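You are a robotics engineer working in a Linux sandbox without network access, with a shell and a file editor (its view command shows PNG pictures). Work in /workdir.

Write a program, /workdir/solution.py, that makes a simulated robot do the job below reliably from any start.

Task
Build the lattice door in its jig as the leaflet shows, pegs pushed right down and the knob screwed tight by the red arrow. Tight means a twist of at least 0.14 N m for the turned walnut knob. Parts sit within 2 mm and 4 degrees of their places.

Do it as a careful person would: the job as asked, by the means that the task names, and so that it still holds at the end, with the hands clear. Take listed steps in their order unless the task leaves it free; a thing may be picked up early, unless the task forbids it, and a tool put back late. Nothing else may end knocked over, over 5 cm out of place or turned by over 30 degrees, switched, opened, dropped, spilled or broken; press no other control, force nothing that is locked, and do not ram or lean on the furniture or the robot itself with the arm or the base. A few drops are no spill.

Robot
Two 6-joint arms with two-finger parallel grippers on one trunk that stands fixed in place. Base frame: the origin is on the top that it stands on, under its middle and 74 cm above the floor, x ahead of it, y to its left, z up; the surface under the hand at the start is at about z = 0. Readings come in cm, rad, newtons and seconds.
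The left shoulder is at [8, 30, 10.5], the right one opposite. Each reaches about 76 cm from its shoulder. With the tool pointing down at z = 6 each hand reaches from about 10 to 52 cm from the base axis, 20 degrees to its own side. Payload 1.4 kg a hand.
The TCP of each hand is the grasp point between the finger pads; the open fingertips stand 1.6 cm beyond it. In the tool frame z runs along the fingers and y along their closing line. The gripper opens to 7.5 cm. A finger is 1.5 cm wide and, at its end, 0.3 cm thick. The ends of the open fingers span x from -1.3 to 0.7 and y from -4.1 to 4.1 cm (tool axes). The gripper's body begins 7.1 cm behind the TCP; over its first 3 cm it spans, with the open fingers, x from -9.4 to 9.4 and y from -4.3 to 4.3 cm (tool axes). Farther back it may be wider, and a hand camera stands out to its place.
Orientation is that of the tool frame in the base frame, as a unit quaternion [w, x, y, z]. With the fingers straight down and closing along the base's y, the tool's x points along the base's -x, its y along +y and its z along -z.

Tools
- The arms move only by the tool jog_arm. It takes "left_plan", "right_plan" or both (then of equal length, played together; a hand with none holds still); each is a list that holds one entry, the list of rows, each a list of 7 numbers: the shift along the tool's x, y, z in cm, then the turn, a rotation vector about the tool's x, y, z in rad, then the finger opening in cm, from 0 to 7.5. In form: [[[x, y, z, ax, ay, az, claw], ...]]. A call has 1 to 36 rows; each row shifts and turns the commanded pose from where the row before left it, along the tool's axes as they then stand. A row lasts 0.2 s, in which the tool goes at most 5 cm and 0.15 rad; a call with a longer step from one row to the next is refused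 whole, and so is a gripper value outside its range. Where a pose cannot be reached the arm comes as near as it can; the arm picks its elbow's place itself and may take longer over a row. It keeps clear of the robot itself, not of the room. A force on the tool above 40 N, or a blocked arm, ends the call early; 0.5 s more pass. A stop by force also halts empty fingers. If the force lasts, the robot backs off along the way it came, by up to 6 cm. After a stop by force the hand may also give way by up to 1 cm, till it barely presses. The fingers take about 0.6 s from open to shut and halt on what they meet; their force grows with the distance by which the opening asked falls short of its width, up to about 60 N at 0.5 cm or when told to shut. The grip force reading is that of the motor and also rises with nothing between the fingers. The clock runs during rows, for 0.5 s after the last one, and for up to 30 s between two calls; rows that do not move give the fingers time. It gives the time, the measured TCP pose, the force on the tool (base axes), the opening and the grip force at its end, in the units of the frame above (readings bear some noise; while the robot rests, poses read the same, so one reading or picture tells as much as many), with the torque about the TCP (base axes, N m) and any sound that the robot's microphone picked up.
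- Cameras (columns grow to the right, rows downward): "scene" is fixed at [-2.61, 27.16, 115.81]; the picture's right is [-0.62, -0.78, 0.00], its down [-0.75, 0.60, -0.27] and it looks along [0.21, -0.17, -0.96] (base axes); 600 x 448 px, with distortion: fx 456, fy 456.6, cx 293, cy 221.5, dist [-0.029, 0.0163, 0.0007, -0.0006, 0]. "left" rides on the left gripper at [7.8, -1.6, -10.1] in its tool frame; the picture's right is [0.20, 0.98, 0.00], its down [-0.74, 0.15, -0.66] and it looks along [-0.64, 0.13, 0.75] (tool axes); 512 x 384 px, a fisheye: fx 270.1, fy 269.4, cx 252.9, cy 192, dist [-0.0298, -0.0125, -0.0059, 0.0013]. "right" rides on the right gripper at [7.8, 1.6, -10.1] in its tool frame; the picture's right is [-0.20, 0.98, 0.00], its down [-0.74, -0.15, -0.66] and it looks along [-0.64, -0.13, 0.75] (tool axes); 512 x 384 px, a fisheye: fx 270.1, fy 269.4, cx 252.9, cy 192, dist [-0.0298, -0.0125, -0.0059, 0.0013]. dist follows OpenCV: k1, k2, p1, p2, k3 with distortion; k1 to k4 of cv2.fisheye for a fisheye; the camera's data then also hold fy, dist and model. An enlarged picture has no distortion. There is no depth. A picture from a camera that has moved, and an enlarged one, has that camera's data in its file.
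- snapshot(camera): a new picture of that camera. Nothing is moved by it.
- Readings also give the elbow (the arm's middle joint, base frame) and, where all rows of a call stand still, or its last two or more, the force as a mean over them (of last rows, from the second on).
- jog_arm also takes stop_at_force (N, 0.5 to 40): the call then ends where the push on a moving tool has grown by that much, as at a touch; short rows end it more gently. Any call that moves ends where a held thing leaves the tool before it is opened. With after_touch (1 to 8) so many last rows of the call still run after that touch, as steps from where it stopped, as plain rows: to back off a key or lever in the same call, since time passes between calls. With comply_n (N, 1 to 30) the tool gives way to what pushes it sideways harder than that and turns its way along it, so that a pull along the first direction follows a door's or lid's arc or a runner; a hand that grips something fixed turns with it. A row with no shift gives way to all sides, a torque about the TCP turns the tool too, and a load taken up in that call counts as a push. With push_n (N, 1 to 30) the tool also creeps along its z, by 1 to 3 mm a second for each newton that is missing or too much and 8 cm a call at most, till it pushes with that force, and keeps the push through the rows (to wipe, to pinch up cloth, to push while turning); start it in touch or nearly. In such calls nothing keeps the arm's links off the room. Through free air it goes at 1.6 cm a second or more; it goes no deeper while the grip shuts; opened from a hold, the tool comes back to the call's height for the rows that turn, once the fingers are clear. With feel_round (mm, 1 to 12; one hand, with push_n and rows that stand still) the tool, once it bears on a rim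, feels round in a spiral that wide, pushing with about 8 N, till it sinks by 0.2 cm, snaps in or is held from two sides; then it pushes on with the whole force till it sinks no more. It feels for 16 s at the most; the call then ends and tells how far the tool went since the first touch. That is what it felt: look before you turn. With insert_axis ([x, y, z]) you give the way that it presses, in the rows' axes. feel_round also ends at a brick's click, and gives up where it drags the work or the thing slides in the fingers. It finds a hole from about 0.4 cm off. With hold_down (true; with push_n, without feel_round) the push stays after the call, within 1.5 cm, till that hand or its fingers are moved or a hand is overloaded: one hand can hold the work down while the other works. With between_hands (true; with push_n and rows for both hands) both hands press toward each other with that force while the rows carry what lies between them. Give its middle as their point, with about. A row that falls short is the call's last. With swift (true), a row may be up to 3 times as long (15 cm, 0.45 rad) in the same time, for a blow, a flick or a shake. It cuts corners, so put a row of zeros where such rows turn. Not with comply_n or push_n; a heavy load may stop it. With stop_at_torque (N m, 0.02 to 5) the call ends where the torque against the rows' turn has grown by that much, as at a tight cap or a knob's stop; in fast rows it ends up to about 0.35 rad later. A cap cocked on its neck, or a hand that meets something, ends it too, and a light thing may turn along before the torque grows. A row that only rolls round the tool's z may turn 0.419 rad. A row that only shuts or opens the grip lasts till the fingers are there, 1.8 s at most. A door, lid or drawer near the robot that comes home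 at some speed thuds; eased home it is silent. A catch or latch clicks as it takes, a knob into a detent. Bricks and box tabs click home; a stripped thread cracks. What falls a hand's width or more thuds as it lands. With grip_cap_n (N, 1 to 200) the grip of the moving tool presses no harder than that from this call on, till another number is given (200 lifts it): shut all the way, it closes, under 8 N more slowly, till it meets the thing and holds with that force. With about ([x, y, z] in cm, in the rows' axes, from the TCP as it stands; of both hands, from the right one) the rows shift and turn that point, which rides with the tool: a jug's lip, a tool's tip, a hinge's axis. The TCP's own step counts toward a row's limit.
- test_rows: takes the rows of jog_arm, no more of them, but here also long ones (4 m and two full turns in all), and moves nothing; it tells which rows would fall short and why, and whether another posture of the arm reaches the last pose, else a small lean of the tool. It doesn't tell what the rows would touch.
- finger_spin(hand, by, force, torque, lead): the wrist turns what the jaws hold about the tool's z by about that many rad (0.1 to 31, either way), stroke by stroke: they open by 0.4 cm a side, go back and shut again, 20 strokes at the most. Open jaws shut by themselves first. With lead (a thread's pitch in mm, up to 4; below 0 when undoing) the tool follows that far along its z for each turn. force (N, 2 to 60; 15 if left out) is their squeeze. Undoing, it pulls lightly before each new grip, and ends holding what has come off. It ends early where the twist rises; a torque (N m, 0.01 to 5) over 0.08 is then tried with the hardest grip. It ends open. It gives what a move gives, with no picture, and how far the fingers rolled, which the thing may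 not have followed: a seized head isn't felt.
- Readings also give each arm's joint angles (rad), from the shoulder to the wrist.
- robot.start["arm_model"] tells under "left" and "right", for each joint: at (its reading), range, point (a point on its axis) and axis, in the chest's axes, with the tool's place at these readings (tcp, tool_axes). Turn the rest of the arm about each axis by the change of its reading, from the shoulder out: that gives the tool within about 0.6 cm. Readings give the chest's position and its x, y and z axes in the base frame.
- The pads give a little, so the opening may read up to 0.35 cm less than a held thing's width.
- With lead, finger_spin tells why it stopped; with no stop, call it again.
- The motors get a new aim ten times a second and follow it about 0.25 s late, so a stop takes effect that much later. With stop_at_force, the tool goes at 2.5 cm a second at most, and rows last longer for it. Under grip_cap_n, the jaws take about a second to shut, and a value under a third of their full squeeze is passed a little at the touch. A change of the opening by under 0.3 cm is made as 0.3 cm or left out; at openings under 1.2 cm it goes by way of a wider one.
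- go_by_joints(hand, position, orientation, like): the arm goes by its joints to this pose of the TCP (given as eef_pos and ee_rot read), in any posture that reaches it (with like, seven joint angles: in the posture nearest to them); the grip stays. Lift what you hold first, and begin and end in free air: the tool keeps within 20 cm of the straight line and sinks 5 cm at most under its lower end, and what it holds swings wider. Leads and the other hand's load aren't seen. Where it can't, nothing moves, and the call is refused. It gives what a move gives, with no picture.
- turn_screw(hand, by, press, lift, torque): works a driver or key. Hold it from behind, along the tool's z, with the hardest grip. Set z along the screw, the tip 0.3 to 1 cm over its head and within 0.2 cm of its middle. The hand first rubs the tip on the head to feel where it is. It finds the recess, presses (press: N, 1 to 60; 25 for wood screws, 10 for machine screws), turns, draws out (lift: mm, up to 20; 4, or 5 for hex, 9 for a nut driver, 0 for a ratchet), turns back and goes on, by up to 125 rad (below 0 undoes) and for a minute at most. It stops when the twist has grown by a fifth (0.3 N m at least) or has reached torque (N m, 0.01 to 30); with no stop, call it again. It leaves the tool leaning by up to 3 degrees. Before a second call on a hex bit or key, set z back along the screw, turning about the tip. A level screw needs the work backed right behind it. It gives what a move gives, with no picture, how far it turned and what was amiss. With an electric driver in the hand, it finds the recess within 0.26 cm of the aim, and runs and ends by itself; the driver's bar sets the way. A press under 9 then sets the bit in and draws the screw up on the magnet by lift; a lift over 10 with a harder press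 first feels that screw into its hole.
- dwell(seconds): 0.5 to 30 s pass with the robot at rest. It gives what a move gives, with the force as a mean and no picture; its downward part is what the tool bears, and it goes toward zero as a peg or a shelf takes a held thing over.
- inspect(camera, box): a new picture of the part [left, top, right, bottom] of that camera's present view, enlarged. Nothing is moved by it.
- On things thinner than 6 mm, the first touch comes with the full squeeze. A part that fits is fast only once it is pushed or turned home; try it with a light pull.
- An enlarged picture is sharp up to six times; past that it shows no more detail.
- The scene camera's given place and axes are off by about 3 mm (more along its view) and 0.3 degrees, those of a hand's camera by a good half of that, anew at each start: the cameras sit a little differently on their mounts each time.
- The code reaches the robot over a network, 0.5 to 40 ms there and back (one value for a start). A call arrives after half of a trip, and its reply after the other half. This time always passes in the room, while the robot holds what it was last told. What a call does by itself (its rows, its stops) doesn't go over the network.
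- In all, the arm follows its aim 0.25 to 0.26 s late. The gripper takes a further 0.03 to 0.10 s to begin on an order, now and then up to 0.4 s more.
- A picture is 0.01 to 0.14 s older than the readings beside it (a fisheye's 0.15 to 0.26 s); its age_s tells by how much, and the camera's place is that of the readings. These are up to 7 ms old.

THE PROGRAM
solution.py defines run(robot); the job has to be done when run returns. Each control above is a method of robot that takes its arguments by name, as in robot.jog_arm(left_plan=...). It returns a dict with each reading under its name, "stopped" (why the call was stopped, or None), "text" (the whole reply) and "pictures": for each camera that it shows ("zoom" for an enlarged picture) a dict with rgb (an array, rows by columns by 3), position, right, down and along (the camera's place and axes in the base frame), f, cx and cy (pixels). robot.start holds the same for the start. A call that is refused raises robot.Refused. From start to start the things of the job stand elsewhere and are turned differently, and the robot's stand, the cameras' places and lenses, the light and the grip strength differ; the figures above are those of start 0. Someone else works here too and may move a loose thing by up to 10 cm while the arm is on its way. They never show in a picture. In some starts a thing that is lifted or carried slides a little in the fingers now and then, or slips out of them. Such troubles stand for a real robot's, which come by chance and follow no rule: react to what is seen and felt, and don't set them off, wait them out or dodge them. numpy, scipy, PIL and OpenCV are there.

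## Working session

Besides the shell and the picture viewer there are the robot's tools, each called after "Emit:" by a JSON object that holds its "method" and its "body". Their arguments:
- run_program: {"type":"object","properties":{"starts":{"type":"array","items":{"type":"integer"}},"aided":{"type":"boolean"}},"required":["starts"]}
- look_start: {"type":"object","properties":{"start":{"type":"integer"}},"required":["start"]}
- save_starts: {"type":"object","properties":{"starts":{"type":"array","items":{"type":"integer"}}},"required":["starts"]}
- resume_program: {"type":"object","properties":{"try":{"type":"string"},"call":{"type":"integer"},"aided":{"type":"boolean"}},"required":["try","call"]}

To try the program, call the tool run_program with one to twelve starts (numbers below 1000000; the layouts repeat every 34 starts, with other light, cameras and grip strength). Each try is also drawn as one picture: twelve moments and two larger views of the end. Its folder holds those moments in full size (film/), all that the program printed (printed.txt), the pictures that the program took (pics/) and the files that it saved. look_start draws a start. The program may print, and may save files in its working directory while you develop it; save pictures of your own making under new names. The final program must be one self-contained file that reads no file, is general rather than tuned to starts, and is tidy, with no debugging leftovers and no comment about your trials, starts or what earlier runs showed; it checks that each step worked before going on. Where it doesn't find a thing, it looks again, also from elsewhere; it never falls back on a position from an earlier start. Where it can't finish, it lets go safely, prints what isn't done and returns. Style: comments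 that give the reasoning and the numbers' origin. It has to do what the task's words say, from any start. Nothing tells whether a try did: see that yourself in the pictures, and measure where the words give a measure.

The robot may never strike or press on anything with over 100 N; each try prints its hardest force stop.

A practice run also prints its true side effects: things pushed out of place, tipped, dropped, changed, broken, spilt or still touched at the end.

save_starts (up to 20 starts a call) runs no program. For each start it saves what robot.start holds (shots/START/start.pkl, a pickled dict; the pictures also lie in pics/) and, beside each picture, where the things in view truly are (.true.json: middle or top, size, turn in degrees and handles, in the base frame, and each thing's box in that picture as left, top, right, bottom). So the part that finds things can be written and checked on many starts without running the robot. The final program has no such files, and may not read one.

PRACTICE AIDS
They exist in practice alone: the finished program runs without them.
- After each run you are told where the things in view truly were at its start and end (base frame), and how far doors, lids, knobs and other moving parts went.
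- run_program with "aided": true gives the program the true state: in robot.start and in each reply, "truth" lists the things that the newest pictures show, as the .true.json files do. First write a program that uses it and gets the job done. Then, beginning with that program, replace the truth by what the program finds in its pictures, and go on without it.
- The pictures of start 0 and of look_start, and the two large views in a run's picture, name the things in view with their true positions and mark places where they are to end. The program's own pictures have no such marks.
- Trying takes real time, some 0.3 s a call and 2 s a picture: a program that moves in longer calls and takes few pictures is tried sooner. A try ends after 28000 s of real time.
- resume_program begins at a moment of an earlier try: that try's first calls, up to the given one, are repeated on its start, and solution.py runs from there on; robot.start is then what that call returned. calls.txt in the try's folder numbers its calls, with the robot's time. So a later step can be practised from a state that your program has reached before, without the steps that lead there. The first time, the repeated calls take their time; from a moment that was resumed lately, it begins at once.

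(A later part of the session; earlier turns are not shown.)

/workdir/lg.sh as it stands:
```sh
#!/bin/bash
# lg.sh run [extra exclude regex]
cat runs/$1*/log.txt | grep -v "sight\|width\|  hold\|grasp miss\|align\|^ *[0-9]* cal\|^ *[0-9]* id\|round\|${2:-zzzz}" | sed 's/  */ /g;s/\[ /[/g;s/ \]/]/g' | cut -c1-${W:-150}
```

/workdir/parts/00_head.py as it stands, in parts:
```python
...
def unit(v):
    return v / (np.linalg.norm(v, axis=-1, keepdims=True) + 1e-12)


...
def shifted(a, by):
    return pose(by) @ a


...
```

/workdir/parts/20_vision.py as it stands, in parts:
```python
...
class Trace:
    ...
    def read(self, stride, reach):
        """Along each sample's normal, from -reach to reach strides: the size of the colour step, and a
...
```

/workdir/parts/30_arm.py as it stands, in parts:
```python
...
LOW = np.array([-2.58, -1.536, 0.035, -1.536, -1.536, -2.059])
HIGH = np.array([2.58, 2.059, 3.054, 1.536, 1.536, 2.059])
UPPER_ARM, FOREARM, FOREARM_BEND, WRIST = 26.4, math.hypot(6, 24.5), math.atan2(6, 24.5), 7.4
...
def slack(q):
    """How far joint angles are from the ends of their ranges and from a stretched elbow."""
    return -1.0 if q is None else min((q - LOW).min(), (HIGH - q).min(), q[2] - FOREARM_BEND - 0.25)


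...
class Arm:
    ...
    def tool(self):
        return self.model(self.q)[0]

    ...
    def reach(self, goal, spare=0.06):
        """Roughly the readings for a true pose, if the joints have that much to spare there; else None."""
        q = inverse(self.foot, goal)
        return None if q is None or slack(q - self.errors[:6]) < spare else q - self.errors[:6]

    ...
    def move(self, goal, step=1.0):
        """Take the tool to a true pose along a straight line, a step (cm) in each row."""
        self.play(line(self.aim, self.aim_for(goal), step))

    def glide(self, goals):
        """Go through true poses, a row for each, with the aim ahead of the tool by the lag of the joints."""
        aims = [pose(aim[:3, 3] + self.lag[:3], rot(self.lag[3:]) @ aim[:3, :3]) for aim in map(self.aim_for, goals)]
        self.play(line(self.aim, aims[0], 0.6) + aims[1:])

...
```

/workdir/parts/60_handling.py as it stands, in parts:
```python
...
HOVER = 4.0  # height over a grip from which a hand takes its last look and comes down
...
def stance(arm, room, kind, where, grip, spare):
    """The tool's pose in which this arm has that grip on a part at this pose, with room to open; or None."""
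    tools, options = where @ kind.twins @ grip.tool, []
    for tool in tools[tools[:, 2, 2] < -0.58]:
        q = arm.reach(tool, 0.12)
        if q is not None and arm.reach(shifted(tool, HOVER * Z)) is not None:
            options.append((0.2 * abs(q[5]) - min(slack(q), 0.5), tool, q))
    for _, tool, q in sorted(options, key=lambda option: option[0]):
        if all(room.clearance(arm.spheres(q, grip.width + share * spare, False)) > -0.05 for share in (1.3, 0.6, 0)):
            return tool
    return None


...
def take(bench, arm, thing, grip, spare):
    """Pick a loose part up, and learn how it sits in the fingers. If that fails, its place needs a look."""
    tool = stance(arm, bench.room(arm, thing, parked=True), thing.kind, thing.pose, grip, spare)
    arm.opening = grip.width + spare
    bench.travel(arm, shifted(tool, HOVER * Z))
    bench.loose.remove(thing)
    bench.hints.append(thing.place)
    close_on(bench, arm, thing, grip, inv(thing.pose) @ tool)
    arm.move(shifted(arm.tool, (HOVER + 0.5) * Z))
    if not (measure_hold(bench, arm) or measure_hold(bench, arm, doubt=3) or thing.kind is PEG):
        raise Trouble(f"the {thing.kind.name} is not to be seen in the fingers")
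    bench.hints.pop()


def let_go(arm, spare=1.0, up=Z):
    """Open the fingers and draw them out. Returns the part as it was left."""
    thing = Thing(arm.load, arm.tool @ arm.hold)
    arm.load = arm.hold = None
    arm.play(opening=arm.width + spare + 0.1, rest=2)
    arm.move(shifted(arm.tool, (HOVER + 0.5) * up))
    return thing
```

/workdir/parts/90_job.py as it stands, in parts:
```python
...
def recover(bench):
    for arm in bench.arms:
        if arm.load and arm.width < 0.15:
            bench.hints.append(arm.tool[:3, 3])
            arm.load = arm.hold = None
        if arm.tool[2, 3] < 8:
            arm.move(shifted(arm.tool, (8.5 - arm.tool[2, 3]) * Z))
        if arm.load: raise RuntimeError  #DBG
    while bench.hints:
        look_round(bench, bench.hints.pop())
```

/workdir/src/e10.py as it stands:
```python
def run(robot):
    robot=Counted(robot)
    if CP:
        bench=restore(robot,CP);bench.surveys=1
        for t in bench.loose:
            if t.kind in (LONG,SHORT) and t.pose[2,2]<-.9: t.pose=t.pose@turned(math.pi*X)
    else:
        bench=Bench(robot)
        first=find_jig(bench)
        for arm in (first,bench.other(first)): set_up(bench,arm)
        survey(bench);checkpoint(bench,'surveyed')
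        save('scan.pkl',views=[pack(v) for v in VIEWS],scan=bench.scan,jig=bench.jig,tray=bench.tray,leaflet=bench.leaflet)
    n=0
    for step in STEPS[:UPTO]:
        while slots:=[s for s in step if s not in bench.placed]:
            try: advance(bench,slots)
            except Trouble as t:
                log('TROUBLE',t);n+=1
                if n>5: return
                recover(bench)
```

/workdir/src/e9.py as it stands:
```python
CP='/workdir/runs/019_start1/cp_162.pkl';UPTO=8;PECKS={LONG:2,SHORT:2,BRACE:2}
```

```bash
cd /workdir && python3 - <<'E'
p='parts/30_arm.py';s=open(p).read()
s=s.replace('''    """How far joint angles are from the ends of their ranges and from a stretched elbow."""
    return -1.0 if q is None else min((q - LOW).min(), (HIGH - q).min(), q[2] - FOREARM_BEND - 0.25)''','''    """How far joint angles are from the ends of their ranges, or the elbow from stretched (0.1 for each cm)."""
    if q is None:
        return -1.0
    return min((q - LOW).min(), (HIGH - q).min(), 5.16 * (math.cos(0.08) - math.cos((q[2] - FOREARM_BEND) / 2)))''')
s=s.replace('''    def glide(''','''    def rise(self, by, up=Z):
        """Draw the tool out; at the end of its reach, nearer to the base as well."""
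        goal, inward = shifted(self.tool, by * up), unit((self.foot - self.tool[:3, 3]) * [1, 1, 0])
        ways = (shifted(goal, k * inward) for k in sorted(np.arange(-6, 6.1, 0.5), key=abs))
        self.move(next((way for way in ways if self.reach(way, 0.03) is not None), goal))

    def glide(''')
open(p,'w').write(s)
p='parts/60_handling.py';s=open(p).read()
s=s.replace("arm.move(shifted(arm.tool, (HOVER + 0.5) * Z))","arm.rise(HOVER + 0.5)").replace("arm.move(shifted(arm.tool, (HOVER + 0.5) * up))","arm.rise(HOVER + 0.5, up)")
s=s.replace("arm.reach(shifted(tool, HOVER * Z)) is not None","arm.reach(shifted(tool, HOVER * Z), 0.1) is not None")
open(p,'w').write(s)
p='parts/90_job.py';s=open(p).read()
s=s.replace("arm.move(shifted(arm.tool, (8.5 - arm.tool[2, 3]) * Z))","arm.rise(8.5 - arm.tool[2, 3])")
open(p,'w').write(s)
E
./lg.sh 024 "above\|touch\|attempt\|review" | tail -42; python3 build.py src/e10.py src/e9.py
```

```text
 93 slide [0.7 0.6 4.9] [-0. 0.1 0.] [-0.3 -0.7 0.4]
 94 right [0.3 0.6 2.9] [-0. 0.2 0.1] [0.4 -0. 0.1]
 95 sweep [0.6 -0.2 -0.6] [-0. 0.2 0.1] [-0.4 0.5 2.9]
 97 seen [1.4 0.5 -0.] [0.1 0.1 0.] [-0.4 0.5 2.9]
 100 refit studded stile 0.50 435 [0.432 -0.524 0.019] [0.072 0.02]
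 100 refit rail 0.67 384 [-0.484 -0.532 0.005] [0.046 0.035]
 100 refit rail 0.63 549 [0.508 0.211 -0.271] [0.04 0.022]
 100 peg right cost 0.0 [36.854 -30.937 2.32] None
 113 slide [0.6 0.4 15.8] [-17.4 -0.3 -0.] [-0.1 -0.6 0.9]
 114 right [0.3 1.6 9.2] [-0.4 0.2 0.2] [-0.9 -0.6 -0.6]
 116 sweep [0.7 -0.3 1.8] [-0.2 0. -0.1] [-1.2 -0.2 0.7]
 117 seen [-0.6 0. 1.2] [-0.7 -0.2 -0.1] [-1.2 -0.2 0.7]
 121 refit studded stile 0.55 222 [0.536 0.224 0.353] [0.051 0.029]
 121 refit peg 0.70 19 [0.855 -0.917 60.034] [0.132 0.077]
 121 peg right cost 1.5 [34.139 -26.356 2.3] [18.901 1.474 1.4]
 129 set down [0.172 -0.033 0.26 0.214 -0.284 -0.087]
 131 peg left cost 0.0 [19.072 1.441 1.4] None
 143 slide [-0.4 0.4 13.5] [-17.9 0.1 0.1] [1.8 -0.9 -0.1]
 144 right [-0.2 1.3 9.6] [-0.7 0. 0.4] [0. -0.2 -0.4]
 146 sweep [-0. 0.4 8.3] [0. -0.5 0.4] [-0.1 1.4 6.7]
 147 sweep [0. 0.5 8.2] [-0.1 -0.4 -0.] [-1. -0.1 7.6]
 148 sweep [-0. 0.6 8.2] [0. -0.4 0.1] [-0.7 0.3 6.]
 150 sweep [-0.1 0.5 8.2] [0.1 -0.7 0.1] [-0.9 0.4 6.]
 151 sweep [-0.2 0.5 8.2] [0. -0.5 0.1] [-1.6 0.4 7.8]
 153 sweep [0. 0.3 8.2] [-0. -0.3 0.1] [-1.2 -0.2 6.2]
 154 sweep [0. 0.1 8.1] [0.1 -0.5 0.1] [-1.6 -0.4 7.7]
 156 sweep [-0.5 -0.6 0.7] [-0.1 -0.3 0.1] [-1.8 0.6 -0.3]
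 157 seen [-0.5 -0.1 0.9] [-0.2 -0.4 0.1] [-1.8 0.6 -0.3]
 161 refit rail 0.69 406 [0.71 0.19 -0.091] [0.04 0.027]
 161 refit peg 0.68 34 [-0.702 0.147 -15.335] [0.083 0.119]
 161 peg right cost 0.6 [51.664 -27.324 1.4] None
 176 slide [-0. -0.6 14.2] [-17.8 -0.1 0.1] [-0.6 -1.7 0.2]
 178 right [-0.5 0.6 15.2] [-1. 0.1 -0.2] [1.1 7.4 0.1]
 179 sweep [-0.9 0.4 15.5] [-0.5 0.4 -0.4] [0.6 -1. 3.2]
 180 sweep [-1.2 0.2 15.5] [-0.4 0.4 0.] [0.2 0.1 1.6]
 185 slide [-1.4 -1.8 15.3] [-18.6 0.5 -0.1] [0. -0.7 2.7]
 187 right [-1.5 1.6 8.1] [-0.8 -0.1 -0.3] [-0.4 -1. -0.8]
 188 sweep [0.4 0.5 0.1] [-0.2 -0.1 -0.2] [-0.5 0.7 0.8]
 189 seen [-0. 0.3 0.6] [0. -0.2 -0.3] [-0.5 0.7 0.8]
 193 refit peg 0.70 25 [0.664 -0.736 149.65] [0.094 0.063]
 193 peg right cost 1.5 [51.897 -35.483 1.4] [18.901 1.474 1.4]
 198 TROUBLE the right hand cannot reach its goal
```

Emit:
{"method": "resume_program", "body": {"try": "019_start1", "call": 162}}

```text
start 1: the program crashed; ended at 1565 s after 839 calls; force stops 0; side effects: door short2 is still touched; picture: runs/025_start1/film.png
truly, at the start (base frame, cm): studded cherry stile middle [33.9, 31.1, 1.2], turned -1.0 degrees; cherry door rail middle [35.8, 44.0, 0.8], turned 176.0 degrees; plain cherry stile middle [34.1, 36.9, 0.8], turned -7.0 degrees; cherry door rail middle [22.6, 57.8, 0.8], turned 65.0 degrees; long lattice bar middle [58.0, -19.5, 0.6], turned -112.0 degrees; long lattice bar middle [14.1, -3.2, 0.6], turned -62.0 degrees; short lattice bar middle [30.2, -39.7, 1.1], turned -82.0 degrees; short lattice bar middle [33.5, -16.5, 1.5], turned 0.0 degrees; short lattice bar middle [44.2, -15.2, 1.5], turned 84.0 degrees; pointed walnut brace middle [29.3, -13.6, 1.5], turned -180.0 degrees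; walnut peg middle [33.1, -26.9, 2.3], turned -8.0 degrees; pointed walnut brace middle [28.3, -27.3, 1.5], turned 0.0 degrees; walnut peg middle [35.8, -31.5, 2.3], turned -90.0 degrees; pointed walnut brace middle [35.0, -21.3, 1.5], turned 178.0 degrees; walnut peg middle [50.9, -36.1, 1.4], turned -74.0 degrees; pointed walnut brace middle [18.8, -41.4, 0.6], turned 144.0 degrees
truly, at the end (base frame, cm): studded cherry stile middle [25.4, 12.1, 2.4], turned -90.0 degrees; cherry door rail middle [33.9, 23.1, 2.0], turned 180.0 degrees; plain cherry stile middle [42.5, 12.1, 2.0], turned 90.0 degrees; cherry door rail middle [33.9, 1.0, 2.0], turned 0.0 degrees; long lattice bar middle [36.4, 12.1, 2.2], turned -90.0 degrees; long lattice bar middle [31.4, 12.1, 2.2], turned -90.0 degrees; short lattice bar middle [33.9, 12.1, 2.2], turned 180.0 degrees; short lattice bar middle [35.1, 6.7, 6.8], turned 0.0 degrees; short lattice bar middle [44.2, -15.3, 1.5], turned 84.0 degrees; pointed walnut brace middle [29.3, -13.7, 1.5], turned -180.0 degrees; pointed walnut brace middle [28.3, -27.4, 1.5], turned 0.0 degrees; walnut peg middle [25.4, 1.0, 2.6], turned -56.0 degrees; pointed walnut brace middle [35.0, -21.4, 1.5], turned 178.0 degrees; walnut peg middle [42.5, 23.1, 2.6], turned 124.0 degrees; pointed walnut brace middle [18.8, -41.4, 0.6], turned 144.0 degrees; walnut peg middle [42.5, 1.0, 2.6], turned -56.0 degrees
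Traceback (most recent call last):
  File "solution.py", line 2007, in run
    try: advance(bench,slots)
         ~~~~~~~^^^^^^^^^^^^^
  File "solution.py", line 1912, in advance
    insert(bench, carry.arm, slot, carry.grip)
    ~~~~~~^^^^^^^^^^^^^^^^^^^^^^^^^^^^^^^^^^^^
  File "solution.py", line 1879, in insert
    raise Trouble("no fit")
<run_path>.Trouble: no fit

During handling of the above exception, another exception occurred:

Traceback (most recent call last):
  File "solution.py", line 2011, in run
    recover(bench)
    ~~~~~~~^^^^^^^
  File "solution.py", line 1924, in recover
    if arm.load: raise RuntimeError  #DBG
                 ^^^^^^^^^^^^^^^^^^
RuntimeError
```

```bash
cd /workdir; ls; wc -l parts/*; cat lg.sh; cat build.py; cat src/e10.py src/e9.py
```

```text
build.py
lg.sh
mont.py
parts
pics
runs
shots
solution.py
src
start0
tmp
   102 parts/00_head.py
    86 parts/10_shapes.py
   174 parts/15_things.py
   250 parts/20_vision.py
   318 parts/30_arm.py
   177 parts/40_bench.py
   451 parts/50_survey.py
   112 parts/60_handling.py
    83 parts/70_plan.py
   137 parts/80_fitting.py
    38 parts/90_job.py
  1928 total
#!/bin/bash
# lg.sh run [extra exclude regex]
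cat runs/$1*/log.txt | grep -v "sight\|width\|  hold\|grasp miss\|align\|^ *[0-9]* cal\|^ *[0-9]* id\|round\|${2:-zzzz}" | sed 's/  */ /g;s/\[ /[/g;s/ \]/]/g' | cut -c1-${W:-150}
import glob,sys,re
src=''.join(open(f).read() for f in sorted(glob.glob('/workdir/parts/*.py')))
args=sys.argv[1:]
if args and args[0]=='final':
    src=''.join(l for l in src.splitlines(True) if '#DBG' not in l)
else:
    src+='\n'+open('/workdir/src/dbg.py').read()
    for a in args: src+='\n'+open(a).read()
open('/workdir/solution.py','w').write(src.rstrip()+'\n')
compile(src,'solution.py','exec')
def run(robot):
    robot=Counted(robot)
    if CP:
        bench=restore(robot,CP);bench.surveys=1
        for t in bench.loose:
            if t.kind in (LONG,SHORT) and t.pose[2,2]<-.9: t.pose=t.pose@turned(math.pi*X)
    else:
        bench=Bench(robot)
        first=find_jig(bench)
        for arm in (first,bench.other(first)): set_up(bench,arm)
        survey(bench);checkpoint(bench,'surveyed')
        save('scan.pkl',views=[pack(v) for v in VIEWS],scan=bench.scan,jig=bench.jig,tray=bench.tray,leaflet=bench.leaflet)
    n=0
    for step in STEPS[:UPTO]:
        while slots:=[s for s in step if s not in bench.placed]:
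            try: advance(bench,slots)
            except Trouble as t:
                log('TROUBLE',t);n+=1
                if n>5: return
                recover(bench)
CP='/workdir/runs/019_start1/cp_162.pkl';UPTO=8;PECKS={LONG:2,SHORT:2,BRACE:2}
```

```bash
cd /workdir; cat parts/00_head.py parts/10_shapes.py parts/15_things.py
```

```text
"""Build the lattice door in its jig.

The arms' readings are degrees off and the joints of the door have about half a millimetre of play, so the
work is guided by sight: models of the jig and of the parts are fitted to the edges in enlarged pictures.
The jig tells where a hand truly is, the fit of a held part tells how it sits in the fingers, and the hand
is moved till the part stands over its place. Lengths are in cm, angles in rad; a pose is a 4 x 4 matrix.
"""
import collections
import itertools
import math

import cv2
import numpy as np
from scipy.linalg import block_diag
from scipy.spatial import ConvexHull
from scipy.spatial.distance import cdist
from scipy.spatial.transform import Rotation

# ---------------------------------------------------------------------------------------------- geometry

X, Y, Z = np.eye(3)


def unit(v):
    return v / (np.linalg.norm(v, axis=-1, keepdims=True) + 1e-12)


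def rot(vector):
    return cv2.Rodrigues(np.asarray(vector, float))[0]


def rotvec(matrix):
    return Rotation.from_matrix(matrix).as_rotvec()


def pose(place=(0, 0, 0), axes=None):
    result = np.eye(4)
    result[:3, 3] = place
    if axes is not None:
        result[:3, :3] = axes
    return result


def turned(vector):
    return pose(axes=rot(vector))


def inv(a):
    return pose(-a[:3, :3].T @ a[:3, 3], a[:3, :3].T)


def apply(a, points):
    return np.asarray(points, float) @ a[:3, :3].T + a[:3, 3]


def shifted(a, by):
    return pose(by) @ a


def twist(six):
    """A small motion, given as three shifts and three turns, as a pose."""
    return pose(six[:3], rot(six[3:]))


def untwist(a):
    return np.concatenate([a[:3, 3], rotvec(a[:3, :3])])


def spread(frame, deviations):
    """The covariance of a twist that has these standard deviations in a frame, as seen outside that frame."""
    axes = frame[:3, :3]
    carry = np.block([[axes, np.cross(frame[:3, 3], axes.T).T], [0 * axes, axes]]) * deviations
    return carry @ carry.T


def blend(a, b, share):
    """The pose that lies this share of the straight way from a to b."""
    axes = a[:3, :3] @ rot(share * rotvec(a[:3, :3].T @ b[:3, :3]))
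    return pose(a[:3, 3] + share * (b[:3, 3] - a[:3, 3]), axes)


def gap(a, b):
    """The distance and the angle between two poses."""
    cosine = (np.sum(a[:3, :3] * b[:3, :3]) - 1) / 2
    return float(np.linalg.norm(a[:3, 3] - b[:3, 3])), math.acos(min(1.0, max(-1.0, cosine)))


def line(start, end, step):
    """Poses along the straight way, at most a step (and 0.04 rad for each cm of it) apart."""
    distance, angle = gap(start, end)
    count = max(1, math.ceil(max(distance / step, angle / min(0.13, 0.04 * step + 0.01))))
    return [blend(start, end, (k + 1) / count) for k in range(count)]


def heading(vector):
    return math.atan2(vector[1], vector[0])


def wrap(angle):
    return (angle + math.pi) % (2 * math.pi) - math.pi


# ------------------------------------------------------------------------------------------------ shapes

MAT, BLACK, BLUE, PLY, BEECH, CHERRY, WALNUT, MAPLE, WHITE, BRASS, OTHER = range(11)


class Block:
    """A convex piece of one material: its corners, its faces' planes and its edges."""

    def __init__(self, corners, material):
        hull = ConvexHull(corners)
        self.corners, self.material = hull.points[hull.vertices], material
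        self.planes = hull.equations[np.unique(np.round(hull.equations, 5) + 0.0, axis=0, return_index=True)[1]]
        self.edges = []
        for i, (triangle, beside) in enumerate(zip(hull.simplices, hull.neighbors)):
            for k, j in enumerate(beside):
                one, other = hull.equations[i, :3], hull.equations[j, :3]
                if j > i and one @ other < 0.99999:
                    self.edges.append((*hull.points[np.delete(triangle, k)], one, other))

    def depth(self, points):
        """How far points lie inside (negative outside)."""
        return -(points @ self.planes[:, :3].T + self.planes[:, 3]).max(axis=-1)


def box(xs, ys, zs, material):
    return Block(list(itertools.product(xs, ys, zs)), material)


def lathe(profile, material, at=(0, 0)):
    """A round piece about an upright axis, from (radius, height) pairs."""
    angles = np.arange(24) * math.pi / 12
    return Block([(at[0] + r * math.cos(a), at[1] + r * math.sin(a), z) for r, z in profile for a in angles], material)


def ring(x, y, z, radius):
    angles = np.arange(13) * math.pi / 6
    radius *= 1.025  # the middles of the twelve chords then lie on the circle
    return [(x + radius * math.cos(a), y + radius * math.sin(a), z) for a in angles]


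class Shape:
    """A rigid union of blocks, with sample points along the edges that show and along marks on top faces."""

    def __init__(self, blocks, marks=(), spacing=0.3):
        self.blocks = blocks
        corners = np.vstack([b.corners for b in blocks])
        self.low, self.high = corners.min(axis=0), corners.max(axis=0)
        self.radius = np.linalg.norm(corners, axis=1).max()
        most = max(len(b.planes) for b in blocks)
        self.planes = np.array([np.resize(b.planes, (most, 4)) for b in blocks])
        lines = [(*edge, b.material) for b in blocks for edge in b.edges]
        lines += [(np.array(a), np.array(b), Z, Z, OTHER) for mark in marks for a, b in zip(mark, mark[1:])]
        rows = []
        for a, b, one, other, material in lines:
            length = np.linalg.norm(b - a)
            count = max(math.ceil(length / spacing), 2 if length > 0.35 else 1)
            for share in (np.arange(count) + 0.5) / count:
                rows.append([*(a + share * (b - a)), *(b - a) / count, *one, *other, material])
        rows = np.array(rows)
        points, one, other = rows[:, :3], rows[:, 6:9], rows[:, 9:12]
        # An edge that lies within the union, or on a face that runs on into the next block, does not show.
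        covered = [self.depth(points + 0.01 * (a - 0.5 * b)) > 0 for a, b in ((one, other), (other, one))]
        hollow = self.depth(points + 0.01 * (one + other)) > 0
        mark = rows[:, 12] == OTHER
        keep = mark | ~(covered[0] | covered[1]) | (hollow & (covered[0] != covered[1]))
        self.rows, self.hollow = rows[keep], (hollow | mark)[keep]
        self.hollow_face = np.where(covered[0][:, None], other, one)[keep]
        self.smooth = (np.sum(one * other, axis=1) > 0.5)[keep] & ~self.hollow

    def depth(self, points):
        return -(points @ self.planes[..., :3].transpose(0, 2, 1) + self.planes[:, None, :, 3]).max(axis=2).min(axis=0)

    def hides(self, eye, points, margin):
        """Which points (in the shape's frame) lie behind the shape, grown by a margin, as seen from eye."""
        rays = points - eye
        with np.errstate(divide="ignore", invalid="ignore"):
            a, b = (self.low - margin - eye) / rays, (self.high + margin - eye) / rays
            hidden = np.maximum(np.minimum(a, b).max(axis=1), 0) < np.minimum(np.maximum(a, b).min(axis=1), 1)
            if hidden.any():
                slope = self.planes[..., :3] @ rays[hidden].T
                cross = (margin - self.planes[..., 3] - self.planes[..., :3] @ eye)[..., None] / slope
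                enter, leave = np.where(slope < 0, cross, 0).max(axis=1), np.where(slope >= 0, cross, 1).min(axis=1)
                hidden[hidden] = (np.maximum(enter, 0) < np.minimum(leave, 1)).any(axis=0)
        return hidden


# ------------------------------------------------------------------------------- the jig and the parts
# All sizes were measured in enlarged pictures of the things themselves.

BOARD = 1.2  # the jig's board, on which the door lies
STOP_X, STOP_Y = 9.935, 12.435  # inner faces of the jig's corner stops
ARROW = [(-10.3, 0, BOARD), (-12.11, 1.21, BOARD), (-12.11, -1.21, BOARD), (-10.3, 0, BOARD)]
CORNERS = list(itertools.product((-1, 1), repeat=2))


def jig_shape():
    blocks = [box((-12.5, 12.5), (-15, 15), (0, BOARD), PLY),
              box((-6.936, 6.936), (-9.44, 9.44), (BOARD, BOARD + 0.39), BLUE)]
    for a, b in CORNERS:
        for xs, ys in (((-3.99, 0.856), (0, 0.856)), ((0, 0.856), (-3.99, 0))):
            blocks.append(box(a * np.add(STOP_X, xs), b * np.add(STOP_Y, ys), (BOARD, BOARD + 0.54), BEECH))
    return Shape(blocks, [ARROW] + [ring(a * 11.41, b * 13.92, BOARD, 0.4) for a, b in CORNERS], spacing=0.53)


def teeth(half_length, notches, width):
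    """The stretches of a part's length that are left between its notches."""
    ends = [-half_length] + [x + side * width / 2 for x in notches for side in (-1, 1)] + [half_length]
    return list(zip(ends[::2], ends[1::2]))


def member_shape(half_length, lap_side, notches, studded=False, d=(2.635, 1.3, 0.8, 0.56, 0.6, 0.43, 1.3, 0.3, 0.4)):
    """A stile (its end laps below, lap_side -1) or a rail (laps above), with blind notches toward +y."""
    lap, half_width, half_height, notch, deep, hole, inset, stud, floor = d
    shoulder, back = half_length - lap, half_width - deep
    width, height = (-half_width, half_width), (-half_height, half_height)
    blocks = [box((-shoulder, shoulder), (-half_width, back), height, CHERRY),
              box((-shoulder, shoulder), (back, half_width), (-half_height, -floor), CHERRY)]
    blocks += [box(xs, (back, half_width), (-floor, half_height), CHERRY) for xs in teeth(shoulder, notches, notch)]
    blocks += [box((end * shoulder, end * half_length), width, (0, lap_side * half_height), CHERRY) for end in (-1, 1)]
    if studded:
        blocks.append(lathe([(stud, half_height), (stud, 1.5), (stud - 0.1, 1.6)], BRASS))
    top = max(0, lap_side * half_height)
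    return Shape(blocks, [ring(end * (half_length - inset), 0, top, hole) for end in (-1, 1)])


def bar_shape(half_length, notch_side, notches, d=(0.25, 0.6, 0.56, -0.02)):
    """A lattice bar, halved from above (notch_side 1) or from below (-1) where the other bars cross it."""
    half_width, half_height, notch, floor = d
    width = (-half_width, half_width)
    blocks = [box((-half_length, half_length), width, (notch_side * floor, -notch_side * half_height), MAPLE)]
    blocks += [box(xs, width, (notch_side * floor, notch_side * half_height), MAPLE)
               for xs in teeth(half_length, notches, notch)]
    return Shape(blocks)


def brace_shape(d=(3.15, 0.2, 0.6, 0.2)):
    """A corner brace, both ends pointed at a right angle."""
    half_length, half_width, half_height, point = d
    return Shape([Block([(a * (half_length - point * abs(b)), b * half_width, c * half_height)
                         for a, c in CORNERS for b in (-1, 0, 1)], WALNUT)], spacing=0.2)


def peg_shape(d=(0.4, 1.4, 0.1, 0.14)):
    radius, half, ease, rise = d
    return Shape([lathe([(radius - ease, -half), (radius, rise - half), (radius, half - rise), (radius - ease, half)],
                        WALNUT)], spacing=0.15)


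def knob_shape():
    return Shape([lathe([(0.91, -1.25), (0.91, -0.98), (0.7, -0.34)], WALNUT),
                  lathe([(0.7, -0.34), (1.4, 0.2), (1.4, 1.07), (1.28, 1.25)], WALNUT)], spacing=0.2)


def tray_shape(d=(11.16, 13.46, 0.9, -2.6, 10.52, 1.2, 1.92, 1.22, 6.6, 3.59, 6.8, 0.66, 0.58, 0.44)):
    """The parts board with its block for pegs and its low combs."""
    x, y, top, near, far, side, high, comb, long, inner, outer, slot, slit, hole = d
    blocks = [box((-x, x), (-y, y), (0, top), PLY), box((near, far), (-12 - side, -12 + side), (top, high), BEECH)]
    for rows, middle, spans in (((long,), 6, teeth(7.2, (-6, -3, 0, 3, 6), slot)),
                                ((inner, outer), -6.1, teeth(2.8, (-1.6, 1.6), slit))):
        blocks += [box((a * row - 0.5, a * row + 0.5), np.add(middle, ys), (top, comb), BEECH)
                   for row in rows for a in (-1, 1) for ys in spans]
    return Shape(blocks, [ring(at, -12, high, hole) for at in (-1, 2.3, 5.6, 8.9)], spacing=0.53)


JIG, TRAY = jig_shape(), tray_shape()

DOWN = np.diag([-1.0, 1, -1])  # the tool's axes with the fingers straight down
TIP_CORNERS = np.array([(0.7, 0, 1.6), (-0.45, 0, 1.6)])
Grip = collections.namedtuple("Grip", "cost tool width")  # tool: its pose in the part's frame


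def fingers_at(lean, x, floor, flip=0):
    """The tool pointing down but for a lean, its lowest tip corner at the floor and its pads' middle over x."""
    axes = rot(flip * math.pi * Z) @ DOWN @ rot(lean * Y)
    corners, pad = TIP_CORNERS @ axes.T, axes @ (0, 0, 1.1)
    return pose((x - pad[0], -pad[1], floor - corners[:, 2].min()), axes)


class Kind:
    """A kind of part: its shape, the poses in which it looks the same (twins), and the ways to hold it, each
    of which stands for its twins too. A long part lies along its x and a round one along its z; +z is up in
    the door."""

    def __init__(self, name, shape, half, turns=1, reversible=False):
        self.name, self.shape, self.half = name, shape, np.array(half)
        self.material, self.round = shape.blocks[0].material, turns > 2
        self.twins = np.array([turned(2 * math.pi * k / turns * Z) @ turned(end * math.pi * X)
                               for k in range(turns) for end in range(1 + reversible)])
        faces = range(2 if reversible else 4)
        # The ways in which it can lie along a heading.
        if self.round:
            # On its side, the knob's foot sinks by 0.33 rad, as it is slimmer than the cap.
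            self.rests = [turned(angle * Y) for angle in ((0, math.pi / 2) if reversible else (0, 1.24, -1.24, math.pi))]
        else:
            self.rests = [turned(end * math.pi * Z) @ turned(face * math.pi / 2 * X)
                          for end in range(3 - turns) for face in faces]
        grips = self.round_grips() if self.round else self.long_grips(faces, range(3 - turns))
        self.grips = sorted(grips, key=lambda grip: grip.cost)
        r = self.half.min()
        self.spheres = np.array([(*place, r) for place in itertools.product(
            *(np.linspace(r - h, h - r, math.ceil((h - r) / max(r, 0.4) / 0.7) + 1) for h in self.half))])

    def long_grips(self, faces, flips):
        """Across any face, anywhere short of the ends; the tips stay 0.2 cm above the underside if they can."""
        spots = np.linspace(-0.7, 0.7, 13 if self.half[0] > 5 else 7) * self.half[0]
        for face, flip, x, lean in itertools.product(faces, flips, spots, np.arange(-0.6, 0.81, 0.2)):
            width, height = self.half[1:][::-1 if face % 2 else 1]
            floor = max(0.2 - height, height - 1.05) if height > 0.3 else 0.03 - height
            # The camera sees only what lies ahead of the fingers, so it is better to have a little more there.
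            cost = 3 * abs(lean) + 3 * abs(x / self.half[0] + 0.1 * (2 * flip - 1))
            yield Grip(cost, turned(face * math.pi / 2 * X) @ fingers_at(lean, x, floor, flip), 2 * width)

    def round_grips(self):
        """By the upper end: from above, and from the side for a part that lies."""
        radius, height = self.half[1:]
        for lean in np.arange(-0.6, 0.81, 0.2):
            yield Grip(3 * abs(lean), fingers_at(lean, 0, height - 1.05), 2 * radius)
        for flip, lean in itertools.product((0, 1), np.arange(-0.6, 0.91, 0.15)):
            tool = fingers_at(lean, 0.55 - height, max(0.03 - radius, -0.8), flip)
            yield Grip(1 + 3 * abs(lean), turned(math.pi / 2 * Y) @ tool, 2 * radius)


STUDDED = Kind("studded stile", member_shape(12.35, -1, (-5, 0, 5), True), (12.35, 1.3, 0.8))
PLAIN = Kind("plain stile", member_shape(12.35, -1, (-5, 0, 5)), (12.35, 1.3, 0.8))
RAIL = Kind("rail", member_shape(9.85, 1, (-2.5, 2.5)), (9.85, 1.3, 0.8))
LONG = Kind("long bar", bar_shape(10.3, 1, (-5, 0, 5)), (10.3, 0.25, 0.6), 2)
SHORT = Kind("short bar", bar_shape(7.8, -1, (-2.5, 2.5)), (7.8, 0.25, 0.6), 2)
BRACE = Kind("brace", brace_shape(), (3.15, 0.2, 0.6), 2, True)
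PEG = Kind("peg", peg_shape(), (0.4, 0.4, 1.4), 24, True)
KNOB = Kind("knob", knob_shape(), (1.4, 1.4, 1.25), 24)
KINDS = [STUDDED, PLAIN, RAIL, LONG, SHORT, BRACE, PEG, KNOB]


class Slot:
    """A part's place in the jig's frame. Each guide (slot, x, y, axes) names an earlier part that it has to
    meet at that point, along those axes."""

    def __init__(self, kind, x, y, height, yaw=0.0, guides=()):
        self.kind, self.pose, self.guides = kind, pose((x, y, BOARD + height), rot(yaw * math.pi * Z)), guides


def leaflet():
    """The leaflet's steps, each a list of slots whose order is free. The red arrow lies toward -x."""
    stiles = {a: Slot(kind, a * 8.55, 0, 0.8, a / 2) for a, kind in ((-1, STUDDED), (1, PLAIN))}
    rails = {b: Slot(RAIL, 0, b * 11.05, 0.8, (b + 1) / 2, [(stiles[a], a * 8.55, b * 11.05, "xy") for a in stiles])
             for b in (-1, 1)}
    pegs = [Slot(PEG, a * 8.55, b * 11.05, 1.4, 0, [(rails[b], a * 8.55, b * 11.05, "xy")]) for a, b in CORNERS]
    longs = {a: Slot(LONG, a * 2.5, 0, 1.0, 0.5, [(rails[b], a * 2.5, b * 10, "xy") for b in rails]) for a in (-1, 1)}
    shorts = {b: Slot(SHORT, 0, b * 5, 1.0, 0, [(stiles[a], a * 7.5, b * 5, "xy") for a in stiles]
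                      + [(longs[a], a * 2.5, b * 5, "xy") for a in longs]) for b in (0, -1, 1)}
    braces = [Slot(BRACE, a * 5, b * 7.5, 1.0, -a * b / 4,
                   [(longs[a], a * 2.75, b * 9.75, "x"), (rails[b], a * 2.75, b * 9.75, "y"),
                    (stiles[a], a * 7.25, b * 5.25, "x"), (shorts[b], a * 7.25, b * 5.25, "y")]) for a, b in CORNERS]
    knob = Slot(KNOB, -8.55, 0, 2.85, 0, [(stiles[-1], -8.55, 0, "xy")])
    return [[stiles[-1]], [stiles[1]], list(rails.values()), pegs, list(longs.values()), list(shorts.values()),
            braces, [knob]]


STEPS = leaflet()
```

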